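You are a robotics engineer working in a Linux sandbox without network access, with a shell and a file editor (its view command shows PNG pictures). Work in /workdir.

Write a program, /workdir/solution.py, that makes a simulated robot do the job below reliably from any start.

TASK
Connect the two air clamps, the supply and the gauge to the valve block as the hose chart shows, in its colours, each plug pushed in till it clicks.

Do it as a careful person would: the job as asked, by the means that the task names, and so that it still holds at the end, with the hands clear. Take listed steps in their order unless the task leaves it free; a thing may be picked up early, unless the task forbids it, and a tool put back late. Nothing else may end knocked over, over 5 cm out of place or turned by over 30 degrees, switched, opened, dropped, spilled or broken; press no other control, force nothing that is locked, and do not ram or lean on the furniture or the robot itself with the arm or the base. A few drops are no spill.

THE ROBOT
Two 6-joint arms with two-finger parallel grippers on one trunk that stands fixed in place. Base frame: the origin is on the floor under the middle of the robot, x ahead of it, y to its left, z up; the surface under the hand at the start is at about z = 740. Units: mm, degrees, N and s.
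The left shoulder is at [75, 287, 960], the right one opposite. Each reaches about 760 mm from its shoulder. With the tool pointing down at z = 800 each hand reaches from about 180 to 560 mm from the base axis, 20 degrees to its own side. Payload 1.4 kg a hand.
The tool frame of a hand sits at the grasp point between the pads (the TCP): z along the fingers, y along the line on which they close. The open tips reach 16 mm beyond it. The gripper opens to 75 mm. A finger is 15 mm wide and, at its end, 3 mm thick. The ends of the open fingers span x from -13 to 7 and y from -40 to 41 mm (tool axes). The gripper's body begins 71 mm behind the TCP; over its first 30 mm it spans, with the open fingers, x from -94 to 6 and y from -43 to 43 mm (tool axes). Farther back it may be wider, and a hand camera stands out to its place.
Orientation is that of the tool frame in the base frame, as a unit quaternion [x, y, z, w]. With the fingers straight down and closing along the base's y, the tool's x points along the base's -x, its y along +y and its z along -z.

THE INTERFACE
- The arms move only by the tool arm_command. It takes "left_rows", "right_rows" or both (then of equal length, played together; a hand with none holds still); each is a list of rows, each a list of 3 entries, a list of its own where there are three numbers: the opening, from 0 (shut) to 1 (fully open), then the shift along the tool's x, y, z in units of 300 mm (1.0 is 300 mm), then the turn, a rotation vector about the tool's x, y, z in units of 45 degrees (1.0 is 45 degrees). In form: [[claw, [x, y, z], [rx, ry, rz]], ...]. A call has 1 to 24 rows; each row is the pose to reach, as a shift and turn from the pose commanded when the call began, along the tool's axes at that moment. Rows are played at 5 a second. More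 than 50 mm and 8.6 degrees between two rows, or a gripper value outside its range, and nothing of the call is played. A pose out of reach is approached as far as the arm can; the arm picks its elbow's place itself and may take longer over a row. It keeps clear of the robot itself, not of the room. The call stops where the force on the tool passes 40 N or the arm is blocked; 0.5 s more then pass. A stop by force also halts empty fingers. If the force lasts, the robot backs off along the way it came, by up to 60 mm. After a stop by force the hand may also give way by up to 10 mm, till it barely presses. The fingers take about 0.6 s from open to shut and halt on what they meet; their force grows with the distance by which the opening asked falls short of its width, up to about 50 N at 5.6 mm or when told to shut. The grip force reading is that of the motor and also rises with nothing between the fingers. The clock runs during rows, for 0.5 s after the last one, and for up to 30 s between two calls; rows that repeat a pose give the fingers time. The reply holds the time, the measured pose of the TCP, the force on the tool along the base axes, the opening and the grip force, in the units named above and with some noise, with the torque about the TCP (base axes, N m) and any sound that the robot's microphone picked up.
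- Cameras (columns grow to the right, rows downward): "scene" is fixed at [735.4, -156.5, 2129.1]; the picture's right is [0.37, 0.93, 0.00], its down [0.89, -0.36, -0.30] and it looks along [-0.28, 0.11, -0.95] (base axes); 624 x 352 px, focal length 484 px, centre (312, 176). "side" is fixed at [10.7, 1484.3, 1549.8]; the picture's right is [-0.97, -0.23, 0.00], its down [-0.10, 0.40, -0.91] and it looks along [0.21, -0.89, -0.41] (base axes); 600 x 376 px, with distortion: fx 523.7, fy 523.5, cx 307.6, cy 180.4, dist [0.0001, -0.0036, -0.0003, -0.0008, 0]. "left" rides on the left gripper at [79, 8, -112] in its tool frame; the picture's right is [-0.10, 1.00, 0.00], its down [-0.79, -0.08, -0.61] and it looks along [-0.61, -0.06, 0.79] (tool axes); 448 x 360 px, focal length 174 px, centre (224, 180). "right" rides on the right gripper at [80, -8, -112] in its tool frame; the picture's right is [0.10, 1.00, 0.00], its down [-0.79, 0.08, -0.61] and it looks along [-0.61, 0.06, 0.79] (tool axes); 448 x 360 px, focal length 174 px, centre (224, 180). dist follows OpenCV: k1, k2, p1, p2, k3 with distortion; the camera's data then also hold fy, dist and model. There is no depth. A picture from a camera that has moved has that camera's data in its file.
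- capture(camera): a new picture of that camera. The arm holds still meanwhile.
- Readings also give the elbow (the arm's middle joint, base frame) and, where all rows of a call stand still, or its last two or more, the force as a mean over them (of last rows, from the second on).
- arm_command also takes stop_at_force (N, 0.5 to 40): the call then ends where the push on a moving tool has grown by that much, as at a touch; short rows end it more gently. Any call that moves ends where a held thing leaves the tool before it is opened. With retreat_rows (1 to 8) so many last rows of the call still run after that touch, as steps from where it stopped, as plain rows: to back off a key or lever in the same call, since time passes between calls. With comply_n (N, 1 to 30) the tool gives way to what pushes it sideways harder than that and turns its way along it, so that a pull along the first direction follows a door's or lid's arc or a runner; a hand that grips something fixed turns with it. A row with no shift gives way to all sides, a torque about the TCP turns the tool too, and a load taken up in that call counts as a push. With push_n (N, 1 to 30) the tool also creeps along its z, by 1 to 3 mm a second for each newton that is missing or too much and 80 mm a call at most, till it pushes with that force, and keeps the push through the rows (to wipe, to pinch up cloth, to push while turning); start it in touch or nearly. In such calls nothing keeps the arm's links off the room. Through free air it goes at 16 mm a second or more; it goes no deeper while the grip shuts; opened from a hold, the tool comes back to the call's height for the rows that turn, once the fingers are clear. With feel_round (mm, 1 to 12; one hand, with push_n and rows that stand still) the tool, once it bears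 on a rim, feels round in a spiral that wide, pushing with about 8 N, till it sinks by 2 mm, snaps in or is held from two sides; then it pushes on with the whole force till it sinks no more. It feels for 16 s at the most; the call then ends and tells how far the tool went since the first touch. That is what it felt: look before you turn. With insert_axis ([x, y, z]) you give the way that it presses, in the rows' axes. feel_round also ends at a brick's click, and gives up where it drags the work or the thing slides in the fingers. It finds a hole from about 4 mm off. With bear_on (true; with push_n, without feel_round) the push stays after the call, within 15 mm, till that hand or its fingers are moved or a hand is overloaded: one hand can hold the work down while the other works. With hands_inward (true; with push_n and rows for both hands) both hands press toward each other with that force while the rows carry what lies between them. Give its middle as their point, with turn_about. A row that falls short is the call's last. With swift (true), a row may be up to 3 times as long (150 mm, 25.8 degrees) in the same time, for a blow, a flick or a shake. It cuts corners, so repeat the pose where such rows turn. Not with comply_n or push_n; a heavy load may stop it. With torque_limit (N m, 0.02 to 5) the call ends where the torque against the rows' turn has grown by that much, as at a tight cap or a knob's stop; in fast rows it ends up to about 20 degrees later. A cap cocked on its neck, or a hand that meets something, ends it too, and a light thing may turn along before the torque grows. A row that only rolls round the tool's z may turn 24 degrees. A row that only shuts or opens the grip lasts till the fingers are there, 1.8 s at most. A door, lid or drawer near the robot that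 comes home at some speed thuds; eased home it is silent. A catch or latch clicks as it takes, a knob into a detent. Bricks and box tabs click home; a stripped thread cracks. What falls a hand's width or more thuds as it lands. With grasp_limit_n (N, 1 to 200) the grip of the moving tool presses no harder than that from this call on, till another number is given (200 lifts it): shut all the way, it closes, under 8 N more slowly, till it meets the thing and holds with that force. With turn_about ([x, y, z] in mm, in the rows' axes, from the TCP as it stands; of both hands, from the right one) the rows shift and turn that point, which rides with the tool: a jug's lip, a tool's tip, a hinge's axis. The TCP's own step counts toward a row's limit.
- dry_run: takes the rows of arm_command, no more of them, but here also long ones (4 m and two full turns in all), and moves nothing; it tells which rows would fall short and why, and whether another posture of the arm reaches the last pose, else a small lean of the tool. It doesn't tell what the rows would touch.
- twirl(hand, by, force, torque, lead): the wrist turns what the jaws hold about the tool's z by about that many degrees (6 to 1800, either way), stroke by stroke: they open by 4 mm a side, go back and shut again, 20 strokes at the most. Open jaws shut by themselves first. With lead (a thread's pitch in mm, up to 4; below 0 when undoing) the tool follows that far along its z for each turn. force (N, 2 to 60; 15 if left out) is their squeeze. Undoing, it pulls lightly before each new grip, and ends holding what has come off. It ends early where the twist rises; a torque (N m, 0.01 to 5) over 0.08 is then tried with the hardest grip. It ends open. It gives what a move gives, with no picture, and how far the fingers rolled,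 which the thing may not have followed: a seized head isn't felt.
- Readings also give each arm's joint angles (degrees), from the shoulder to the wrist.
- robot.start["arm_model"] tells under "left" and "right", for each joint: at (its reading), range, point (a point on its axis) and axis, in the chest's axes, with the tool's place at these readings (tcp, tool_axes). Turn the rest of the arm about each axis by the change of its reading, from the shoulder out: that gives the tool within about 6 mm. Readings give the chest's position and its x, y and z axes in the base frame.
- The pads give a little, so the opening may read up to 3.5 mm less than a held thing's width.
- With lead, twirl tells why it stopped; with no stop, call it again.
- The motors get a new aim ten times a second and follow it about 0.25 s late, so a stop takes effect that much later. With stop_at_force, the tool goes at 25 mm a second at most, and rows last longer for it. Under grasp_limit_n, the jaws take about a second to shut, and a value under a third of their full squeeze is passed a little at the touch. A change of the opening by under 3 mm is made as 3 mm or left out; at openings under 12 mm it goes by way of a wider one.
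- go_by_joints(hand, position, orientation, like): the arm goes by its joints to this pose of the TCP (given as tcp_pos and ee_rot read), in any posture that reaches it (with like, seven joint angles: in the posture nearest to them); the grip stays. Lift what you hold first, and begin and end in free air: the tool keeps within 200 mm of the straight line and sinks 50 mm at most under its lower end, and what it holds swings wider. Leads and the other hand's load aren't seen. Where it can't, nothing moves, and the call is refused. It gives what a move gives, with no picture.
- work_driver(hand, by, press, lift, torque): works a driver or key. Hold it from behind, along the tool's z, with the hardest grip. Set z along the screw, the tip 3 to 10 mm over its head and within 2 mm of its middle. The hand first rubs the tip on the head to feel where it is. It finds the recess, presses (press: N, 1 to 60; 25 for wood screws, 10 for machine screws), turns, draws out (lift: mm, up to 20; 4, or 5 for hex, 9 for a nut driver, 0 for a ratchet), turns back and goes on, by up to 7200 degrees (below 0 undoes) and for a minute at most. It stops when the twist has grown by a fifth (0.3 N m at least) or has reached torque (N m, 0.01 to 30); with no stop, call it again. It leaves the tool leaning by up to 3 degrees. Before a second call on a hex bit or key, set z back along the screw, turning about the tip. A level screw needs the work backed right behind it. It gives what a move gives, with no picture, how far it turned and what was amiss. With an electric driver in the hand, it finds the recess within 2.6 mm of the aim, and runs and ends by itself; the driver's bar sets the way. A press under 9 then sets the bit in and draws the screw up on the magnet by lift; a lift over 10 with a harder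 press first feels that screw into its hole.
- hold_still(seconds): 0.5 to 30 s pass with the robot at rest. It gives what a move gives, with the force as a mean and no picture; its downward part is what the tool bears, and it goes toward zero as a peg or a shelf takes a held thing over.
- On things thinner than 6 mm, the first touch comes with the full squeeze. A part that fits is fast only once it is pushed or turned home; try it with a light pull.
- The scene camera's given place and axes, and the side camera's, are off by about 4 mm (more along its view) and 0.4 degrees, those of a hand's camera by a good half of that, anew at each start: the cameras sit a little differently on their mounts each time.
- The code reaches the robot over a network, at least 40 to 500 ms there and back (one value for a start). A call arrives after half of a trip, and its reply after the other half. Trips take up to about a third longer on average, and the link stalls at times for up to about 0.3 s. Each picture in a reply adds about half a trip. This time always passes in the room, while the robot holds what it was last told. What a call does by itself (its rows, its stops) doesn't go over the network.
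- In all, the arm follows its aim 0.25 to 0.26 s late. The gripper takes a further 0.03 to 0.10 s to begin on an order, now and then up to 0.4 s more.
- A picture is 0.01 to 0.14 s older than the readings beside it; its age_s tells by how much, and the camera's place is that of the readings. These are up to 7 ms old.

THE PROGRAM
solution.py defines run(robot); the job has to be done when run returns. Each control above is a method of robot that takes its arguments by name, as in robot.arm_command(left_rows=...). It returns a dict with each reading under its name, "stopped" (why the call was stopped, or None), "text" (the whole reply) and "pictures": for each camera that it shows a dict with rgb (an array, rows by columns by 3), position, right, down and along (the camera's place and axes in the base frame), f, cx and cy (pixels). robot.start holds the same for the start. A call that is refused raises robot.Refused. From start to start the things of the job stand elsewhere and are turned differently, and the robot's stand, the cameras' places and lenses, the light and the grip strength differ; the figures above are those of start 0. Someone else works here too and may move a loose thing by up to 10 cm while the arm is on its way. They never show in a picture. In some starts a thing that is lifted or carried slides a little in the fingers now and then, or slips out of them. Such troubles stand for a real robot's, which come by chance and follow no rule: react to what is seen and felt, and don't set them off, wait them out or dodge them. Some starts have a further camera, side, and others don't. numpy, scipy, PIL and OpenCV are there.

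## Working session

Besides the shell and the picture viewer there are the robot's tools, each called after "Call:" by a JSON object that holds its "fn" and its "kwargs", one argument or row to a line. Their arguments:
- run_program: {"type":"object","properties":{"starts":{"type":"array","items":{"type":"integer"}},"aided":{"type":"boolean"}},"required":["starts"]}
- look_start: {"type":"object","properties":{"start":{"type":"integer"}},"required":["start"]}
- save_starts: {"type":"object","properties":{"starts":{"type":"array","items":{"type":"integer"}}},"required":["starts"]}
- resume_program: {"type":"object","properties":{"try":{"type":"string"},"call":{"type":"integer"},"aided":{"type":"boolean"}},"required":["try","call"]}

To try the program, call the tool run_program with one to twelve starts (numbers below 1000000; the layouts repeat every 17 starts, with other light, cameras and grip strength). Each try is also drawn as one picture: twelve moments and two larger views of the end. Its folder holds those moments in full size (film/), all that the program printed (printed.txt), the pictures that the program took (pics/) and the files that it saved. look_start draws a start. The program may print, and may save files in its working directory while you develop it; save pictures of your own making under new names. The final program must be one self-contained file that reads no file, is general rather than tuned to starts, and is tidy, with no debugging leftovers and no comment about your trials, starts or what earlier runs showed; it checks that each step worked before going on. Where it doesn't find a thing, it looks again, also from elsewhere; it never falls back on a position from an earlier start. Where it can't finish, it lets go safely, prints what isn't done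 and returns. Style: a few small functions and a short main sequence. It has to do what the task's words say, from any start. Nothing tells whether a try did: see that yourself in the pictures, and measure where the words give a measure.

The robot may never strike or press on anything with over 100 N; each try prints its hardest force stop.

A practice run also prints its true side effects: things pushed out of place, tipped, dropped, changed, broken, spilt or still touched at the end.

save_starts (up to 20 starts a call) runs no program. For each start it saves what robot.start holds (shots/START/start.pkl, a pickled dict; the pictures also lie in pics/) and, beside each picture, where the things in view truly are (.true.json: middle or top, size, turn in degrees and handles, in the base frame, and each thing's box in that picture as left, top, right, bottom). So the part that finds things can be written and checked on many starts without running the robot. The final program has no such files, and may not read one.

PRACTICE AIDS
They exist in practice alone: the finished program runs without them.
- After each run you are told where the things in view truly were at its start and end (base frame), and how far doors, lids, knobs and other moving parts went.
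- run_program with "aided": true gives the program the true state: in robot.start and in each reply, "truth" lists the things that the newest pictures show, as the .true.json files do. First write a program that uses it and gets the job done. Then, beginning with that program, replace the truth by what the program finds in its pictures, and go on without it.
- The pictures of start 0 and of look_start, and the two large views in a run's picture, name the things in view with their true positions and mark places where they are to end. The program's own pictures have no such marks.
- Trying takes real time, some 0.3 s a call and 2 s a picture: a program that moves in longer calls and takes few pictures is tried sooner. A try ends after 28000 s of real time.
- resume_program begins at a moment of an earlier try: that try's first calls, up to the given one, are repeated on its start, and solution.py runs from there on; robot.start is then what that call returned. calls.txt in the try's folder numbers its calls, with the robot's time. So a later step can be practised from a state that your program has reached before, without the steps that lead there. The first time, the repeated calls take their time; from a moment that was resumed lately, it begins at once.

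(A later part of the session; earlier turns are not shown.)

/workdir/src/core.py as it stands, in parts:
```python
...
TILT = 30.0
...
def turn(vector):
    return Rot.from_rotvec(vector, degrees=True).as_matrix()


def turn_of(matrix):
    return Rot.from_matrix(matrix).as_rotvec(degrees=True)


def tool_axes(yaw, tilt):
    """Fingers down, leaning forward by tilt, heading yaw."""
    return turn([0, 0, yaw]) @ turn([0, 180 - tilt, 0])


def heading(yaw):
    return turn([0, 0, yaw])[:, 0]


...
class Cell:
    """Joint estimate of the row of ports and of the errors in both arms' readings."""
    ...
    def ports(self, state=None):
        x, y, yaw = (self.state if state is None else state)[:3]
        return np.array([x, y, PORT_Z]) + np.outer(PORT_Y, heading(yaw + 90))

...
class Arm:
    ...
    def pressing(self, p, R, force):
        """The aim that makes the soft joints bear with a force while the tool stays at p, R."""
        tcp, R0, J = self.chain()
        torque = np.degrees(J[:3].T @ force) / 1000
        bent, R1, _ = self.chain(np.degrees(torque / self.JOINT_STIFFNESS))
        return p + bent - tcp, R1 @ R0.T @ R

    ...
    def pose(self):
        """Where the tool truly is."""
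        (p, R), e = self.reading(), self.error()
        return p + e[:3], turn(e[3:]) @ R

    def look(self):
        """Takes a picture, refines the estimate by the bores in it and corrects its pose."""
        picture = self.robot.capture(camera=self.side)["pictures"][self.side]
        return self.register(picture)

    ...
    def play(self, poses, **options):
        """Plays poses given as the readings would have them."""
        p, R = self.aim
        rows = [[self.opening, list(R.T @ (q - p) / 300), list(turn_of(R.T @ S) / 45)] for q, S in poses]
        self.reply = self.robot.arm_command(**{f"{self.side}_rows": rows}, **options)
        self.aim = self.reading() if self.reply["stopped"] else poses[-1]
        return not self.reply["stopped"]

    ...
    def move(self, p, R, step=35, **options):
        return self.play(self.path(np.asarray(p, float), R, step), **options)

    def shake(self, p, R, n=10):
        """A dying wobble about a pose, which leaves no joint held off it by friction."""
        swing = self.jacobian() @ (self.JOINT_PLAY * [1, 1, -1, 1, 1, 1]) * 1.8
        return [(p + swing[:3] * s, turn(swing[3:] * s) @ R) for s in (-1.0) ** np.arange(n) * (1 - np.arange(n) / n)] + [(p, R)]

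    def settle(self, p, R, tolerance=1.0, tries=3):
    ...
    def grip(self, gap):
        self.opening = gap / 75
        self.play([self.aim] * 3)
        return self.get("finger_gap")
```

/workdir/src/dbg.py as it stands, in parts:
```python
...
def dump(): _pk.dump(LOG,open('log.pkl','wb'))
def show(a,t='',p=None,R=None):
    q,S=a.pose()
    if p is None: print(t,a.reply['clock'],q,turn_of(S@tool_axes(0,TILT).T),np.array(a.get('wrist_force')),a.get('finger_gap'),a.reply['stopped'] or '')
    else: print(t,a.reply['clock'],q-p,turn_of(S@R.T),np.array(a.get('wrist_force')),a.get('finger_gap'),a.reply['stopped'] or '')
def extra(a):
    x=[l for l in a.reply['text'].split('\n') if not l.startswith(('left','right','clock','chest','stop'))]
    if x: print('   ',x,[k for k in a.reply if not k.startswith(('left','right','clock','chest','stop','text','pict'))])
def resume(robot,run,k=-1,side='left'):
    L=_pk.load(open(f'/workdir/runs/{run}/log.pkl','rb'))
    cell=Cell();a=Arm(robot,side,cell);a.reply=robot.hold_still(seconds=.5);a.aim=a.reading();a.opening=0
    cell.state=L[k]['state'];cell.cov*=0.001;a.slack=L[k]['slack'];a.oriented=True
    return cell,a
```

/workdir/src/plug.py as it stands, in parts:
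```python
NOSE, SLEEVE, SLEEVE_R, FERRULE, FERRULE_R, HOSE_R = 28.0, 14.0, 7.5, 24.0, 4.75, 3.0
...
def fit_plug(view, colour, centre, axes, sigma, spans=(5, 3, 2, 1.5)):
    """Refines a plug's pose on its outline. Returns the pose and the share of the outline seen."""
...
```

View /workdir/v.png

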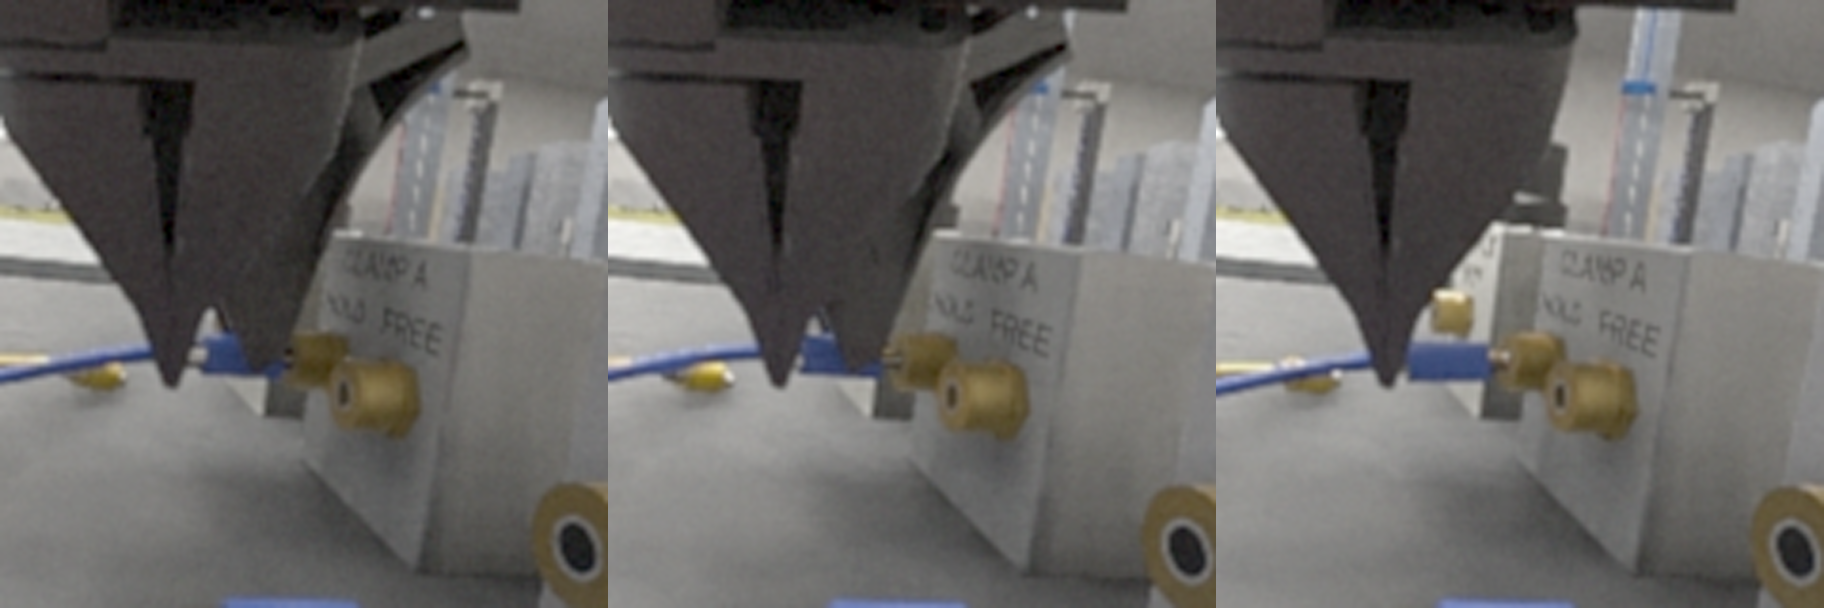

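```bash
cd /workdir; ls; cat mk.sh; wc -l src/*; cat src/core.py
```

```text
__pycache__
ba.py
dev.py
head0.py
kin.py
lib.py
mk.sh
mont.py
pics
runs
shots
solution.py
src
start0
v.png
v0.png
v1.png
v2.png
#!/bin/bash
cd /workdir; cat $(for f in "$@"; do echo src/$f.py; done) > solution.py; python3 -m py_compile solution.py
  269 src/core.py
   24 src/dbg.py
   22 src/e1.py
   14 src/e2.py
   74 src/plug.py
  403 total
import itertools

import cv2
import numpy as np
from scipy import ndimage as ndi
from scipy.optimize import least_squares
from scipy.spatial.transform import Rotation as Rot

TABLE_Z = 740.0
PORT_Z = 781.3
PORT_Y = np.array([346, 242, 198, 110, 66, 22, -22, -66, -110, -198, -242, -346.0])
TILT = 30.0
norm = np.linalg.norm


def turn(vector):
    return Rot.from_rotvec(vector, degrees=True).as_matrix()


def turn_of(matrix):
    return Rot.from_matrix(matrix).as_rotvec(degrees=True)


def tool_axes(yaw, tilt):
    """Fingers down, leaning forward by tilt, heading yaw."""
    return turn([0, 0, yaw]) @ turn([0, 180 - tilt, 0])


def heading(yaw):
    return turn([0, 0, yaw])[:, 0]


class View:
    """A colour-balanced picture and the pose of its camera."""

    def __init__(self, picture):
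        rgb = picture["rgb"].astype(np.float32)
        total = rgb.sum(2) + 1
        grey = (np.ptp(rgb, axis=2) < 0.12 * total) & (total > 90) & (total < 600)
        self.rgb = rgb / (3 * np.median(rgb[grey] / total[grey, None], axis=0))
        self.place = np.array(picture["position"], float)
        self.axes = np.array([picture["right"], picture["down"], picture["along"]], float).T
        self.f = picture["f"]
        self.centre = np.array([picture["cx"], picture["cy"]]) - 0.5

    def project(self, points):
        local = (np.asarray(points) - self.place) @ self.axes
        return local[..., :2] / np.maximum(local[..., 2:], 1) * self.f + self.centre

    def at_height(self, pixels, z):
        flat = (np.asarray(pixels, float) - self.centre) / self.f
        rays = flat @ self.axes[:, :2].T + self.axes[:, 2]
        return self.place + rays * (z - self.place[2]) / rays[..., 2:]


def find_bores(view):
    """Pixel centres of dark spots that are ringed by brass."""
    r, g, b = cv2.GaussianBlur(view.rgb, (0, 0), 0.6).transpose(2, 0, 1)
    brass = np.clip(np.minimum(r - b, 3 * (g - b)) * (r > 0.98 * g) / (r + 15), 0, 0.55)

    def around(image, radius):
        image = cv2.GaussianBlur(image, (0, 0), radius / 6)
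        shifts = [np.float32([[1, 0, radius * np.cos(a)], [0, 1, radius * np.sin(a)]])
                  for a in np.arange(12) * np.pi / 6]
        return np.sort([cv2.warpAffine(image, s, image.shape[::-1]) for s in shifts], axis=0)

    radii = (3, 3.8, 4.8, 6, 7.5, 9.5)
    scores = np.array([around(brass, k)[1] * np.clip(
        1 - cv2.GaussianBlur(r, (0, 0), k / 5) / (around(r, k)[2] + 1), 0, 1) for k in radii])
    best, bores = scores.max(0), []
    for v, u in zip(*np.nonzero((best == ndi.maximum_filter(best, 9)) & (best > 0.07))):
        radius = radii[scores[:, v, u].argmax()]
        k = int(1.2 * radius) + 1
        if min(u, v) < k or u + k >= r.shape[1] or v + k >= r.shape[0]:
            continue
        vs, us = np.mgrid[v - k:v + k + 1, u - k:u + k + 1]
        patch, centre = view.rgb[vs, us, 0], np.array([u, v], float)
        for _ in range(4):
            d = np.hypot(us - centre[0], vs - centre[1]) / radius
            ring, dark = np.median(patch[abs(d - 1) < 0.2]), patch[d < 0.5].min()
            weight = np.clip(0.8 * ring + 0.2 * dark - patch, 0, 0.6 * abs(ring - dark))
            weight = weight * np.clip((0.8 - d) * radius + 0.5, 0, 1) + 1e-6
            centre = np.array([(weight * us).sum(), (weight * vs).sum()]) / weight.sum()
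        bores.append(centre)
    return np.array(bores).reshape(-1, 2)


def match_row(bores):
    """Pairs (port, pixel) if the bores show the row's spacing unmistakably."""
    bores = bores[np.argsort(-bores[:, 0])]
    found = {}
    for picks in itertools.combinations(range(len(bores)), 3):
        if min(np.diff(picks)) < 2 or picks[2] - picks[0] < len(bores) - 4:
            continue
        (u0, v0), _, (u2, v2) = bores[list(picks)]
        us = bores[list(picks), 0]
        for ports in itertools.combinations(range(len(PORT_Y)), 3):
            y = PORT_Y[list(ports)]
            a, b, c = np.linalg.lstsq(np.c_[y, np.ones(3), -us * y], us, rcond=None)[0]
            u = (a * PORT_Y + b) / (c * PORT_Y + 1)
            gaps = norm(np.c_[u, v0 + (u - u0) * (v2 - v0) / (u2 - u0)][:, None] - bores, axis=2)
            key = tuple((k, gaps[k].argmin()) for k in np.nonzero(gaps.min(1) < 1.2)[0])
            if abs(c) < 1.5e-3:
                found[key] = len(key)
    ranked = sorted(found, key=len, reverse=True)
    if not ranked or len(ranked[0]) < 7:
        return []
    if any(len(k) >= len(ranked[0]) and not set(k) & set(ranked[0]) for k in ranked):
        return []
    return [(port, bores[i]) for port, i in ranked[0]]


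class Cell:
    """Joint estimate of the row of ports and of the errors in both arms' readings."""

    ARM_SIGMA = [0.7, 1.2, 1.5, 3, 1.2, 2.5, 5, 4, 5]
    SLACK_SIGMA = np.array([1.3, 1.3, 1.3, 0.3, 0.6, 0.3])

    def __init__(self):
        self.state = np.r_[500.0, np.zeros(20)]
        self.cov = np.diag(np.r_[200, 200, 3, self.ARM_SIGMA, self.ARM_SIGMA] ** 2)

    def ports(self, state=None):
        x, y, yaw = (self.state if state is None else state)[:3]
        return np.array([x, y, PORT_Z]) + np.outer(PORT_Y, heading(yaw + 90))

    @property
    def yaw(self):
        return self.state[2]

    def update(self, predict, pixels):
        """Kalman step; predict(state, slack) gives the pixels. Returns this picture's slack."""
        n = len(self.state)
        whiten = np.linalg.inv(np.linalg.cholesky(self.cov))

        def residual(x):
            miss = (predict(x[:n], x[n:]) - pixels).ravel() / 0.25
            return np.r_[whiten @ (x[:n] - self.state), x[n:] / self.SLACK_SIGMA, miss]

        fit = least_squares(residual, np.r_[self.state, np.zeros(6)], method="lm")
        return fit


class Arm:
    JOINT_STIFFNESS = np.array([80, 80, 80, 10, 10, 10.0])
    JOINT_PLAY = np.array([0.35, 1.1, 0.95, 0.85, 0.75, 0.6])

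    def __init__(self, robot, side, cell):
        self.robot, self.side, self.cell = robot, side, cell
        self.own = slice(3, 12) if side == "left" else slice(12, 21)
        self.model = robot.start["arm_model"][side]
        self.reply = robot.start
        self.opening, self.slack, self.oriented = 1.0, np.zeros(6), False
        self.aim = self.reading()

    def get(self, name):
        return self.reply[f"{self.side}_{name}"]

    def reading(self):
        return np.array(self.get("tcp_pos")), Rot.from_quat(self.get("ee_rot")).as_matrix()

    def chain(self, extra=np.zeros(6)):
        """Tool place, axes and Jacobian (per degree) with the joints turned on by extra."""
        model, R, t, joints = self.model, np.eye(3), np.zeros(3), []
        for axis, point, at, now in zip(model["axis"], model["point"], model["at"], self.get("joint angles")):
            if any(axis):
                axis, point = R @ axis, R @ point + t
                step = turn(axis * (now - at + extra[len(joints)]))
                R, t = step @ R, step @ (t - point) + point
                joints.append((axis, point))
        tcp = R @ model["tcp"] + t
        return tcp, R, np.array([np.r_[np.radians(np.cross(a, tcp - p)), a] for a, p in joints]).T

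    def jacobian(self):
        return self.chain()[2]

    def pressing(self, p, R, force):
        """The aim that makes the soft joints bear with a force while the tool stays at p, R."""
        tcp, R0, J = self.chain()
        torque = np.degrees(J[:3].T @ force) / 1000
        bent, R1, _ = self.chain(np.degrees(torque / self.JOINT_STIFFNESS))
        return p + bent - tcp, R1 @ R0.T @ R

    def error_basis(self):
        return np.c_[self.jacobian(), np.r_[self.reading()[1], np.zeros((3, 3))]]

    def error(self):
        return self.error_basis() @ self.cell.state[self.own] + self.slack

    def pose(self):
        """Where the tool truly is."""
        (p, R), e = self.reading(), self.error()
        return p + e[:3], turn(e[3:]) @ R

    def look(self):
        """Takes a picture, refines the estimate by the bores in it and corrects its pose."""
        picture = self.robot.capture(camera=self.side)["pictures"][self.side]
        return self.register(picture)

    def register(self, picture):
        view, cell = View(picture), self.cell
        tcp, basis, place, axes = self.reading()[0], self.error_basis(), view.place, view.axes

        def predict(state, slack):
            e = basis @ state[self.own] + slack
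            view.place, view.axes = tcp + e[:3] + turn(e[3:]) @ (place - tcp), turn(e[3:]) @ axes
            return view.project(cell.ports(state))

        bores, pairs = find_bores(view), []
        if not self.oriented:
            pairs = match_row(bores)
        elif len(bores):
            gaps = norm(predict(cell.state, self.slack)[:, None] - bores, axis=2)
            depth = (cell.ports() - view.place) @ view.axes[:, 2]
            pairs = [(k, bores[gaps[k].argmin()]) for k in range(len(gaps))
                     if gaps[k].min() * depth[k] / view.f < 14 and depth[k] > 50]
        while pairs:
            ports, pixels = [k for k, _ in pairs], np.array([p for _, p in pairs])
            fit = cell.update(lambda state, slack: predict(state, slack)[ports], pixels)
            miss = norm(fit.fun[-pixels.size:].reshape(-1, 2), axis=1)
            if miss.max() < 2.5:
                cell.state, self.slack = fit.x[:-6], fit.x[-6:]
                cell.cov = np.linalg.inv(fit.jac.T @ fit.jac)[:-6, :-6]
                self.oriented = True
                break
            del pairs[miss.argmax()]
        predict(cell.state, self.slack)
        view.ports = [k for k, _ in pairs]
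        return view

    def play(self, poses, **options):
        """Plays poses given as the readings would have them."""
        p, R = self.aim
        rows = [[self.opening, list(R.T @ (q - p) / 300), list(turn_of(R.T @ S) / 45)] for q, S in poses]
        self.reply = self.robot.arm_command(**{f"{self.side}_rows": rows}, **options)
        self.aim = self.reading() if self.reply["stopped"] else poses[-1]
        return not self.reply["stopped"]

    def path(self, p, R, step=35):
        """Poses from the present aim to the true pose p, R."""
        e, (p0, R0) = self.error(), self.aim
        shift, twist = p - e[:3] - p0, turn_of(turn(-e[3:]) @ R @ R0.T)
        n = int(min(24, 1 + max(norm(shift) / step, norm(twist) / 7)))
        return [(p0 + shift * k / n, turn(twist * k / n) @ R0) for k in range(1, n + 1)]

    def move(self, p, R, step=35, **options):
        return self.play(self.path(np.asarray(p, float), R, step), **options)

    def shake(self, p, R, n=10):
        """A dying wobble about a pose, which leaves no joint held off it by friction."""
        swing = self.jacobian() @ (self.JOINT_PLAY * [1, 1, -1, 1, 1, 1]) * 1.8
        return [(p + swing[:3] * s, turn(swing[3:] * s) @ R) for s in (-1.0) ** np.arange(n) * (1 - np.arange(n) / n)] + [(p, R)]

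    def settle(self, p, R, tolerance=1.0, tries=3):
        for _ in range(tries):
            poses = self.path(np.asarray(p, float), R)
            if len(poses) > 12:
                self.play(poses)
                poses = self.path(np.asarray(p, float), R)
            self.play(poses + self.shake(*poses[-1]))
            self.aim = self.reading()
            if norm(self.pose()[0] - p) < tolerance:
                return True
        return False

    def grip(self, gap):
        self.opening = gap / 75
        self.play([self.aim] * 3)
        return self.get("finger_gap")
```

```bash
cd /workdir; cat src/plug.py src/dbg.py src/e1.py; echo ------; cat runs/013_start0/solution.py | tail -80; cat lib.py mont.py
```

```text
NOSE, SLEEVE, SLEEVE_R, FERRULE, FERRULE_R, HOSE_R = 28.0, 14.0, 7.5, 24.0, 4.75, 3.0


def sample(image, pixels):
    return ndi.map_coordinates(image, np.moveaxis(pixels[..., ::-1], -1, 0), order=1, mode="nearest")


def tint(view, colour):
    """How strongly each pixel shows a hose colour."""
    r, g, b = view.rgb.transpose(2, 0, 1)
    return {"red": r - np.maximum(g, b), "blue": b - (r + g) / 2, "yellow": np.minimum(r, g) - b,
            "white": view.rgb.min(2)}[colour]


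def outline(eye, collar=True):
    """Points, tangents and inner points of the coloured outline, in the plug's own axes."""
    x = np.array([1.0, 0, 0])
    angles = np.arange(28) * np.pi / 14
    ring = np.c_[0 * angles, np.cos(angles), np.sin(angles)]
    parts = []
    for end in (-1, 1):
        points = end * SLEEVE * x + SLEEVE_R * ring
        facing = ((eye - points) * ring).sum(1) > 0
        keep = facing != (end * eye[0] > SLEEVE)
        parts.append((points[keep], np.cross(x, ring)[keep], 0 * points[keep]))
    middle, reach = np.arctan2(eye[2], eye[1]), np.hypot(eye[1], eye[2])
    for radius, places in ((SLEEVE_R, np.linspace(-12, 12, 9)), (HOSE_R, np.linspace(-40, -31, 4))):
        for sign in (-1, 1):
            angle = middle + sign * np.arccos(min(1, radius / reach))
            inner = np.outer(places, x)
            parts.append((inner + radius * np.array([0, np.cos(angle), np.sin(angle)]), 0 * inner + x, inner))
    points, tangents, inner = map(np.concatenate, zip(*parts))
    rays = points[:, None] + np.linspace(0.01, 0.4, 40)[:, None] * (eye - points)[:, None]
    along, off = rays[..., 0], norm(rays[..., 1:], axis=2)
    hidden = ((along < -SLEEVE) & (along > -FERRULE - 10) & (off < FERRULE_R + 0.5)).any(1) & (points[:, 0] > -FERRULE)
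    parts = [(points[~hidden], tangents[~hidden], inner[~hidden])]
    if collar and eye[0] < -3 * FERRULE:
        near = ring[ring @ eye > 0.6 * reach]
        parts.append((FERRULE_R * near - SLEEVE * x, np.cross(x, near), SLEEVE_R * near - SLEEVE * x))
    return tuple(map(np.concatenate, zip(*parts)))


def fit_plug(view, colour, centre, axes, sigma, spans=(5, 3, 2, 1.5)):
    """Refines a plug's pose on its outline. Returns the pose and the share of the outline seen."""
    image, step = cv2.GaussianBlur(tint(view, colour), (0, 0), 0.5), np.zeros(5)

    def posed(step):
        return centre + axes @ step[:3], axes @ turn([0, step[3], step[4]])

    for span in spans:
        c, A = posed(step)
        points, tangents, inner = outline((view.place - c) @ A, colour != "white")
        pixels, ahead, inside = (view.project(c + q @ A.T) for q in (points, points + tangents, inner))
        normals = (ahead - pixels)[:, ::-1] * [1, -1]
        normals *= (np.sign(((inside - pixels) * normals).sum(1)) / (norm(normals, axis=1) + 1e-9))[:, None]
        offsets = np.arange(-span, span + 0.05, 0.1)
        line = pixels[:, None] + offsets[:, None] * normals[:, None]
        rise = sample(image, line + 0.7 * normals[:, None]) - sample(image, line - 0.7 * normals[:, None])
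        best = (rise * np.exp(-0.4 * (offsets / span) ** 2)).argmax(1)
        edges, strength = line[np.arange(len(line)), best], rise.max(1)
        weight = np.clip(strength / (0.5 * np.percentile(strength, 70) + 5), 0, 1)

        def misses(step):
            c, A = posed(step)
            return ((view.project(c + points @ A.T) - edges) * normals).sum(1)

        def residual(step):
            miss = misses(step) / (0.25 * span)
            return np.r_[step / sigma, weight * np.sign(miss) * np.sqrt(np.log1p(miss ** 2))]

        step = least_squares(residual, step, method="lm").x
    return *posed(step), np.mean((abs(misses(step)) < 0.7) & (weight > 0.5))

import pickle as _pk, time as _tm
np.set_printoptions(suppress=True,precision=1,linewidth=170,floatmode='fixed',sign=' ')
LOG=[]
_reg=Arm.register
def _register(self,picture):
    v=_reg(self,picture)
    LOG.append(dict(pic=picture,side=self.side,place=v.place,axes=v.axes,pose=self.pose(),ports=self.cell.ports(),seen=v.ports,reply={k:x for k,x in self.reply.items() if k!='pictures'},state=self.cell.state.copy(),slack=self.slack.copy(),tag=TAG[0]))
    return v
TAG=['']
Arm.register=_register
def dump(): _pk.dump(LOG,open('log.pkl','wb'))
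def show(a,t='',p=None,R=None):
    q,S=a.pose()
    if p is None: print(t,a.reply['clock'],q,turn_of(S@tool_axes(0,TILT).T),np.array(a.get('wrist_force')),a.get('finger_gap'),a.reply['stopped'] or '')
    else: print(t,a.reply['clock'],q-p,turn_of(S@R.T),np.array(a.get('wrist_force')),a.get('finger_gap'),a.reply['stopped'] or '')
def extra(a):
    x=[l for l in a.reply['text'].split('\n') if not l.startswith(('left','right','clock','chest','stop'))]
    if x: print('   ',x,[k for k in a.reply if not k.startswith(('left','right','clock','chest','stop','text','pict'))])
def resume(robot,run,k=-1,side='left'):
    L=_pk.load(open(f'/workdir/runs/{run}/log.pkl','rb'))
    cell=Cell();a=Arm(robot,side,cell);a.reply=robot.hold_still(seconds=.5);a.aim=a.reading();a.opening=0
    cell.state=L[k]['state'];cell.cov*=0.001;a.slack=L[k]['slack'];a.oriented=True
    return cell,a
def run(robot):
    cell=Cell();a=Arm(robot,'left',cell);b=Arm(robot,'right',cell)
    b.move([280,-300,1000],tool_axes(0,0))
    for p,yaw,t in (((330,20,900),0,40),((400,100,830),0,35),((380,220,860),-20,30),((420,160,810),0,30)):
        a.move(p,tool_axes(yaw,t));a.play([a.aim]);v=a.look();print(v.ports,cell.state[:12],a.slack)
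    # plug: blue (411,202) yaw -4
    off=np.r_[cell.state[:2]-[486.8,-50.8],0];print(off)
    c=np.array([411,202,747.5])+off+heading(-4)*-2;R=tool_axes(-4,TILT)
    a.grip(36)
    p=c+[0,0,2]-R[:,2]*35
    a.settle(p,R);show(a,'hover',p,R);a.look()
    p=c+[0,0,9]
    a.settle(p,R);show(a,'down',p,R);a.look()
    a.grip(0);show(a,'grip',p,R);a.look()
    p=c+[0,0,45]
    a.settle(p,R);show(a,'up',p,R);a.look()
    port=cell.ports()[1];R=tool_axes(cell.yaw,TILT);d=heading(cell.yaw)
    for back in (55,40):
        p=port-d*back+[0,0,9]
        a.settle(p,R);show(a,'front',p,R);v=a.look();print(v.ports,a.slack)
    robot.capture(camera='side')
    dump()
------


def fit_plug(view, colour, centre, axes, sigma, spans=(5, 3, 2, 1.5)):
    """Refines a plug's pose on its outline. Returns the pose and the share of the outline seen."""
    image, step = cv2.GaussianBlur(tint(view, colour), (0, 0), 0.5), np.zeros(5)

    def posed(step):
        return centre + axes @ step[:3], axes @ turn([0, step[3], step[4]])

    for span in spans:
        c, A = posed(step)
        points, tangents, inner = outline((view.place - c) @ A, colour != "white")
        pixels, ahead, inside = (view.project(c + q @ A.T) for q in (points, points + tangents, inner))
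        normals = (ahead - pixels)[:, ::-1] * [1, -1]
        normals *= (np.sign(((inside - pixels) * normals).sum(1)) / (norm(normals, axis=1) + 1e-9))[:, None]
        offsets = np.arange(-span, span + 0.05, 0.1)
        line = pixels[:, None] + offsets[:, None] * normals[:, None]
        rise = sample(image, line + 0.7 * normals[:, None]) - sample(image, line - 0.7 * normals[:, None])
        best = (rise * np.exp(-0.4 * (offsets / span) ** 2)).argmax(1)
        edges, strength = line[np.arange(len(line)), best], rise.max(1)
        weight = np.clip(strength / (0.5 * np.percentile(strength, 70) + 5), 0, 1)

        def misses(step):
            c, A = posed(step)
            return ((view.project(c + points @ A.T) - edges) * normals).sum(1)

        def residual(step):
            miss = misses(step) / (0.25 * span)
            return np.r_[step / sigma, weight * np.sign(miss) * np.sqrt(np.log1p(miss ** 2))]

        step = least_squares(residual, step, method="lm").x
    return *posed(step), np.mean((abs(misses(step)) < 0.7) & (weight > 0.5))

import pickle as _pk, time as _tm
np.set_printoptions(suppress=True,precision=1,linewidth=170,floatmode='fixed',sign=' ')
LOG=[]
_reg=Arm.register
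def _register(self,picture):
    v=_reg(self,picture)
    LOG.append(dict(pic=picture,side=self.side,place=v.place,axes=v.axes,pose=self.pose(),ports=self.cell.ports(),seen=v.ports,reply={k:x for k,x in self.reply.items() if k!='pictures'},state=self.cell.state.copy(),slack=self.slack.copy(),tag=TAG[0]))
    return v
TAG=['']
Arm.register=_register
def dump(): _pk.dump(LOG,open('log.pkl','wb'))
def show(a,t='',p=None,R=None):
    q,S=a.pose()
    if p is None: print(t,a.reply['clock'],q,turn_of(S@tool_axes(0,TILT).T),np.array(a.get('wrist_force')),a.get('finger_gap'),a.reply['stopped'] or '')
    else: print(t,a.reply['clock'],q-p,turn_of(S@R.T),np.array(a.get('wrist_force')),a.get('finger_gap'),a.reply['stopped'] or '')
def extra(a):
    x=[l for l in a.reply['text'].split('\n') if not l.startswith(('left','right','clock','chest','stop'))]
    if x: print('   ',x,[k for k in a.reply if not k.startswith(('left','right','clock','chest','stop','text','pict'))])
def resume(robot,run,k=-1,side='left'):
    L=_pk.load(open(f'/workdir/runs/{run}/log.pkl','rb'))
    cell=Cell();a=Arm(robot,side,cell);a.reply=robot.hold_still(seconds=.5);a.aim=a.reading();a.opening=0
    cell.state=L[k]['state'];cell.cov*=0.001;a.slack=L[k]['slack'];a.oriented=True
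    return cell,a
def run(robot):
    cell,a=resume(robot,'006_start0')
    R=tool_axes(cell.yaw,TILT);d=heading(cell.yaw)
    def tip():
        v=a.look();p,S=a.pose();T=S@tool_axes(0,TILT).T
        c,A,q=fit_plug(v,'blue',p+T@[-1,0,-12],T,np.array([4,2,2,8,3]))
        t=c+A[:,0]*NOSE
        print('tip',t-cell.ports()[1],turn_of(A),(t-p)@T,q);return t-p
    off=tip()
    a.settle(cell.ports()[1]-off-d*6,R);off=tip()
    p0=cell.ports()[1]-off
    a.settle(p0-d*3,R,tolerance=.5);show(a,'',p0,R)
    base=a.aim[0]+p0-a.pose()[0],a.aim[1]
    def push(adv,F,shake=True):
        p,S=a.pressing(base[0]+d*adv,base[1],d*F)
        ok=a.play([(p,S)]+(a.shake(p,S) if shake else [(p,S)]*3));show(a,f'{adv} {F}',p0,R);extra(a);return ok
    for adv in (0,4,8): push(adv,0)
    for F in (9,12,15,18,21,24):
        fs=list(np.linspace(0,F,9)[1:])+list(np.linspace(F,0,6)[1:])
        ok=a.play([a.pressing(base[0]+d*12,base[1],d*f) for f in fs]);show(a,f'{F}',p0,R);extra(a)
        if 'click' in a.reply['text']: print(a.reply['text'],list(a.reply));break
    tip()
    a.grip(24);a.look();a.move(a.pose()[0]+[-10,0,40],R);a.look()
    dump()
import pickle,sys,numpy as np,cv2
from mont import mont
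def load(*parts):
    g={}
    exec('\n'.join(open(f'/workdir/src/{p}.py').read() for p in parts),g);return g
def logs(run):
    import glob
    return pickle.load(open(glob.glob(f'/workdir/runs/{run}*/log.pkl')[0],'rb'))
np.set_printoptions(suppress=True,precision=1,linewidth=170)
def vw(g,l):
    v=g['View'](l['pic']);v.place,v.axes=l['place'],l['axes'];return v
def drawplug(g,v,c,A,half=(22,34),Z=8,extra=None):
    u=v.project(c).round().astype(int);x0,y0=u-half
    rgb=cv2.getRectSubPix(np.clip(v.rgb,0,255)[...,::-1].astype(np.float32),(2*half[0],2*half[1]),(float(u[0])-.5,float(u[1])-.5))
    im=cv2.resize((255*(rgb/255)**.7).astype(np.uint8),None,fx=Z,fy=Z,interpolation=cv2.INTER_CUBIC)
    P=g['outline']((v.place-c)@A)[0];P=np.r_[P,[[g['NOSE'],0,0]]]
    for q in (v.project(c+P@A.T)+.5-[x0,y0])*Z: cv2.circle(im,tuple(q.round().astype(int)),1,(0,255,0),-1)
    if extra is not None:
        for q in (v.project(extra)+.5-[x0,y0])*Z: cv2.circle(im,tuple(q.round().astype(int)),3,(255,0,255),1)
    return im
import cv2,numpy as np,sys,glob
def mont(ims,cols,scale=1,out='v.png',labels=None):
    ims=[cv2.resize(i,None,fx=scale,fy=scale,interpolation=cv2.INTER_CUBIC) for i in ims]
    H=max(i.shape[0] for i in ims);W=max(i.shape[1] for i in ims)
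    rows=(len(ims)+cols-1)//cols
    o=np.zeros((rows*H,cols*W,3),np.uint8)
    for k,i in enumerate(ims):
        o[k//cols*H:k//cols*H+i.shape[0],k%cols*W:k%cols*W+i.shape[1]]=i
        if labels: cv2.putText(o,str(labels[k]),(k%cols*W+3,k//cols*H+14),0,0.5,(0,255,0),1)
    cv2.imwrite(out,o)
if __name__=='__main__':
    fs=sys.argv[3:]
    mont([cv2.imread(f) for f in fs],int(sys.argv[1]),float(sys.argv[2]),labels=[f.split('/')[-1][:-4] for f in fs])
```

```bash
cd /workdir; cat src/e2.py; ls runs; cat runs/006_start0/calls.txt | cut -c1-150; tail -20 runs/006_start0/printed.txt
```

```text
def run(robot):
    cell,a=resume(robot,'013_start0',-3)
    b=Arm(robot,'right',cell);b.reply=a.reply;b.aim=b.reading();b.oriented=True;b.opening=0
    cell.state[12:]=[0.3,0.7,0.2,-1.4,0.7,-0.6,0.7,1.5,-6.5]
    R=tool_axes(cell.yaw,TILT);d=heading(cell.yaw)
    b.move([380,-50,900],tool_axes(60,30));b.move([400,60,830],tool_axes(75,40))
    b.settle([425,105,805],tool_axes(75,45),tries=1);show(b);robot.capture(camera='right')
    base=a.aim;p0=a.pose()[0]
    for F in (-3,-6,-9):
        fs=list(np.linspace(0,F,5)[1:])+list(np.linspace(F,0,4)[1:])
        ok=a.play([a.pressing(base[0],base[1],d*f) for f in fs]);show(a,f'{F}',p0,R);extra(a)
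    robot.capture(camera='right')
    a.grip(24);a.move(a.pose()[0]+[-10,0,50],R);robot.capture(camera='right')
    dump()
002_start0
003_start0
004_start0
004_start13
004_start9
005_start0
006_start0
007_start0
008_start0
009_start0
010_start0
011_start0
012_start0
013_start0
014_start0
1 1.6 s arm_command
2 3.4 s arm_command
3 4.2 s arm_command
4 4.3 s capture
5 6.9 s arm_command
6 7.7 s arm_command
7 7.8 s capture
8 9.5 s arm_command
9 10.3 s arm_command
10 10.4 s capture
11 12.0 s arm_command
12 12.8 s arm_command
13 12.9 s capture
14 14.8 s arm_command
15 18.3 s arm_command
16 21.3 s arm_command
17 24.3 s arm_command
18 24.4 s capture
19 27.7 s arm_command
20 30.8 s arm_command
21 30.9 s capture
22 32.6 s arm_command
23 32.7 s capture
24 36.2 s arm_command
25 39.2 s arm_command
26 39.4 s capture
27 42.7 s arm_command
28 45.7 s arm_command
29 48.7 s arm_command
30 48.8 s capture
31 52.1 s arm_command
32 55.1 s arm_command
33 58.1 s arm_command
34 58.2 s capture
35 58.6 s capture
[np.int64(0), np.int64(1), np.int64(2), np.int64(3), np.int64(4), np.int64(5), np.int64(6), np.int64(7), np.int64(8), np.int64(9), np.int64(10), np.int64(11)] [468.7 -46.0  -0.1  -0.0   0.2   0.5   3.1   0.6  -2.1  -0.6   0.0  -0.7] [ 0.0  0.0  0.1  0.0 -0.0  0.0]
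[0, 1, 2, 3, 4, 5, 6, 7, 8] [468.8 -42.4   0.4   0.0  -0.1   0.7   3.4   0.9  -1.6  -0.1   0.1  -0.4] [-0.2 -0.3  0.0  0.1  0.0 -0.0]
[0, 1, 2, 3, 4, 5, 7] [470.1 -43.2   0.3   0.0   0.0   0.7   3.0   1.1  -1.9   1.2   0.1  -0.1] [ 0.0  0.1  0.4  0.2 -0.1  0.1]
[0, 1, 2, 3, 4, 5, 6, 7] [472.2 -45.0   0.2  -0.0   0.3   0.4   3.0   1.0  -2.0  -0.3  -0.2   0.9] [ 0.5  1.1 -0.1 -0.1 -0.0  0.1]
[-14.6   5.8   0.0]
hover 24.3 [-0.1 -0.1 -0.4] [-0.1  0.1 -0.1] [ 0.2 -1.0 -1.2] 35.9 
down 30.8 [ 0.7 -0.3  0.3] [-0.2 -0.0 -0.1] [-1.2  0.1  0.0] 35.9 
grip 32.6 [ 0.6 -0.3  0.4] [-0.2  0.0 -0.0] [-0.6  0.0  0.4] 13.3 
up 39.2 [-0.1  0.3  0.4] [-0.1  0.1  0.0] [ 0.9 -0.2 -1.5] 13.3 
front 48.7 [-0.9  0.4 -1.0] [ 0.3  0.3  0.2] [ 0.4  0.2 -1.0] 13.3 
[0, 1, 3, 4, 5] [ 0.3  0.7 -0.2  0.0  0.1  0.2]
front 58.1 [-0.2  0.1 -0.6] [ 0.0  0.2 -0.1] [-1.0 -0.2 -1.3] 13.3 
[0, 1, 2, 3, 4, 5] [-0.1 -0.6 -0.2  0.0  0.0 -0.0]
```

View /workdir/v.png

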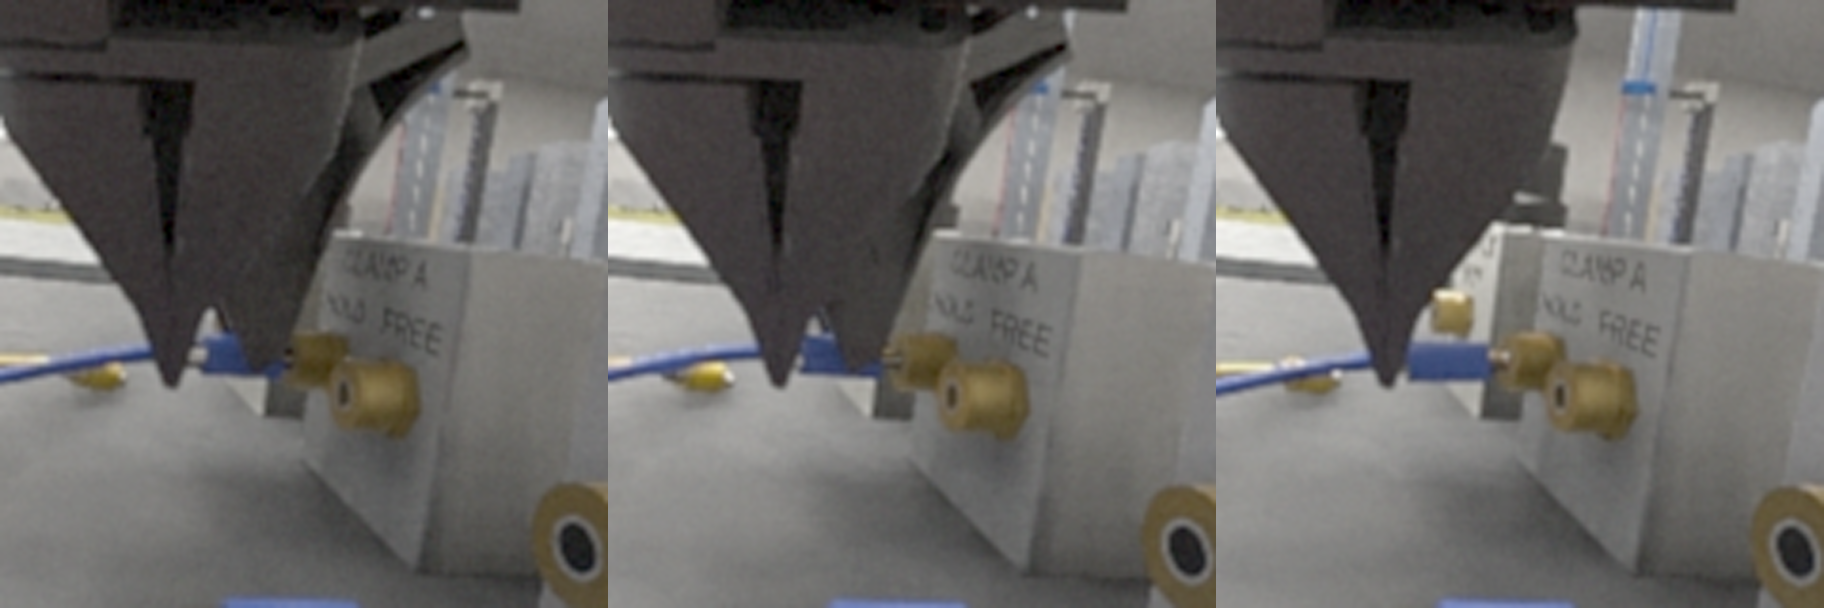

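View /workdir/start0/pics/000_scene.png

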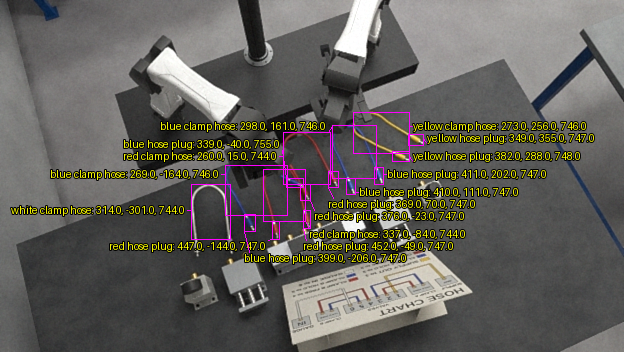

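```bash
cd /workdir; sed -i 's/^PORT_Z = 781.3/PORT_Z = 784.5/' src/core.py
cat > src/e3.py <<'E'
def run(robot):
    cell,a=resume(robot,'006_start0',3)
    cell.cov=Cell().cov*0.05; cell.cov[0,0]=cell.cov[1,1]=9
    a.move([330,20,900],tool_axes(0,40));a.play([a.aim]);a.look()
    a.move([400,100,830],tool_axes(0,35));a.play([a.aim]);a.look()
    off=np.r_[cell.state[:2]-[486.8,-50.8],0];print(off)
    c=np.array([411,202,747.5])+off+heading(-4)*-2;R=tool_axes(-4,TILT);A=turn([0,0,-4])
    a.grip(36)
    G=np.array([-11,0,11.5])
    p=c+A@G-R[:,2]*30
    a.settle(p,R);show(a,'hover',p,R);v=a.look()
    c2,A2,q=fit_plug(v,'blue',c,A,np.array([4,4,1,2,5]),spans=(8,5,3,2,1.5));print(c2-c,turn_of(A2),q);c=c2
    p=c+A@G
    a.settle(p,R);show(a,'down',p,R);a.look()
    a.grip(0);show(a,'grip',p,R);a.look()
    p=p+[0,0,36]
    a.move(p,R)
    R=tool_axes(cell.yaw,TILT);d=heading(cell.yaw)
    def tip():
        v=a.look();p,S=a.pose();T=S@tool_axes(0,TILT).T
        c,A,q=fit_plug(v,'blue',p-T@G,T,np.array([4,2,2,8,3]))
        t=c+A[:,0]*NOSE
        print('tip',t-cell.ports()[1],turn_of(A),(t-p)@T,q);return t-p
    a.settle(cell.ports()[1]+G-d*(NOSE+20),R)
    off=tip()
    a.settle(cell.ports()[1]-off-d*6,R);off=tip()
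    p0=cell.ports()[1]-off
    a.settle(p0-d*3,R,tolerance=.5);show(a,'',p0,R)
    base=a.aim[0]+p0-a.pose()[0],a.aim[1]
    def push(adv,F,shake=True):
        p,S=a.pressing(base[0]+d*adv,base[1],d*F)
        ok=a.play([(p,S)]+(a.shake(p,S) if shake else [(p,S)]*3));show(a,f'{adv} {F}',p0,R);extra(a);return ok
    for adv in (0,4,8): push(adv,0)
    tip()
    for F in (9,12,15,18,21,24,28):
        fs=list(np.linspace(0,F,9)[1:])+list(np.linspace(F,0,6)[1:])
        ok=a.play([a.pressing(base[0]+d*14,base[1],d*f) for f in fs]);show(a,f'{F}',p0,R);extra(a)
        if 'click' in a.reply['text']: print(a.reply['text'],list(a.reply));break
    tip()
    dump()
E
./mk.sh core plug dbg e3
```

```text
(no output)
```

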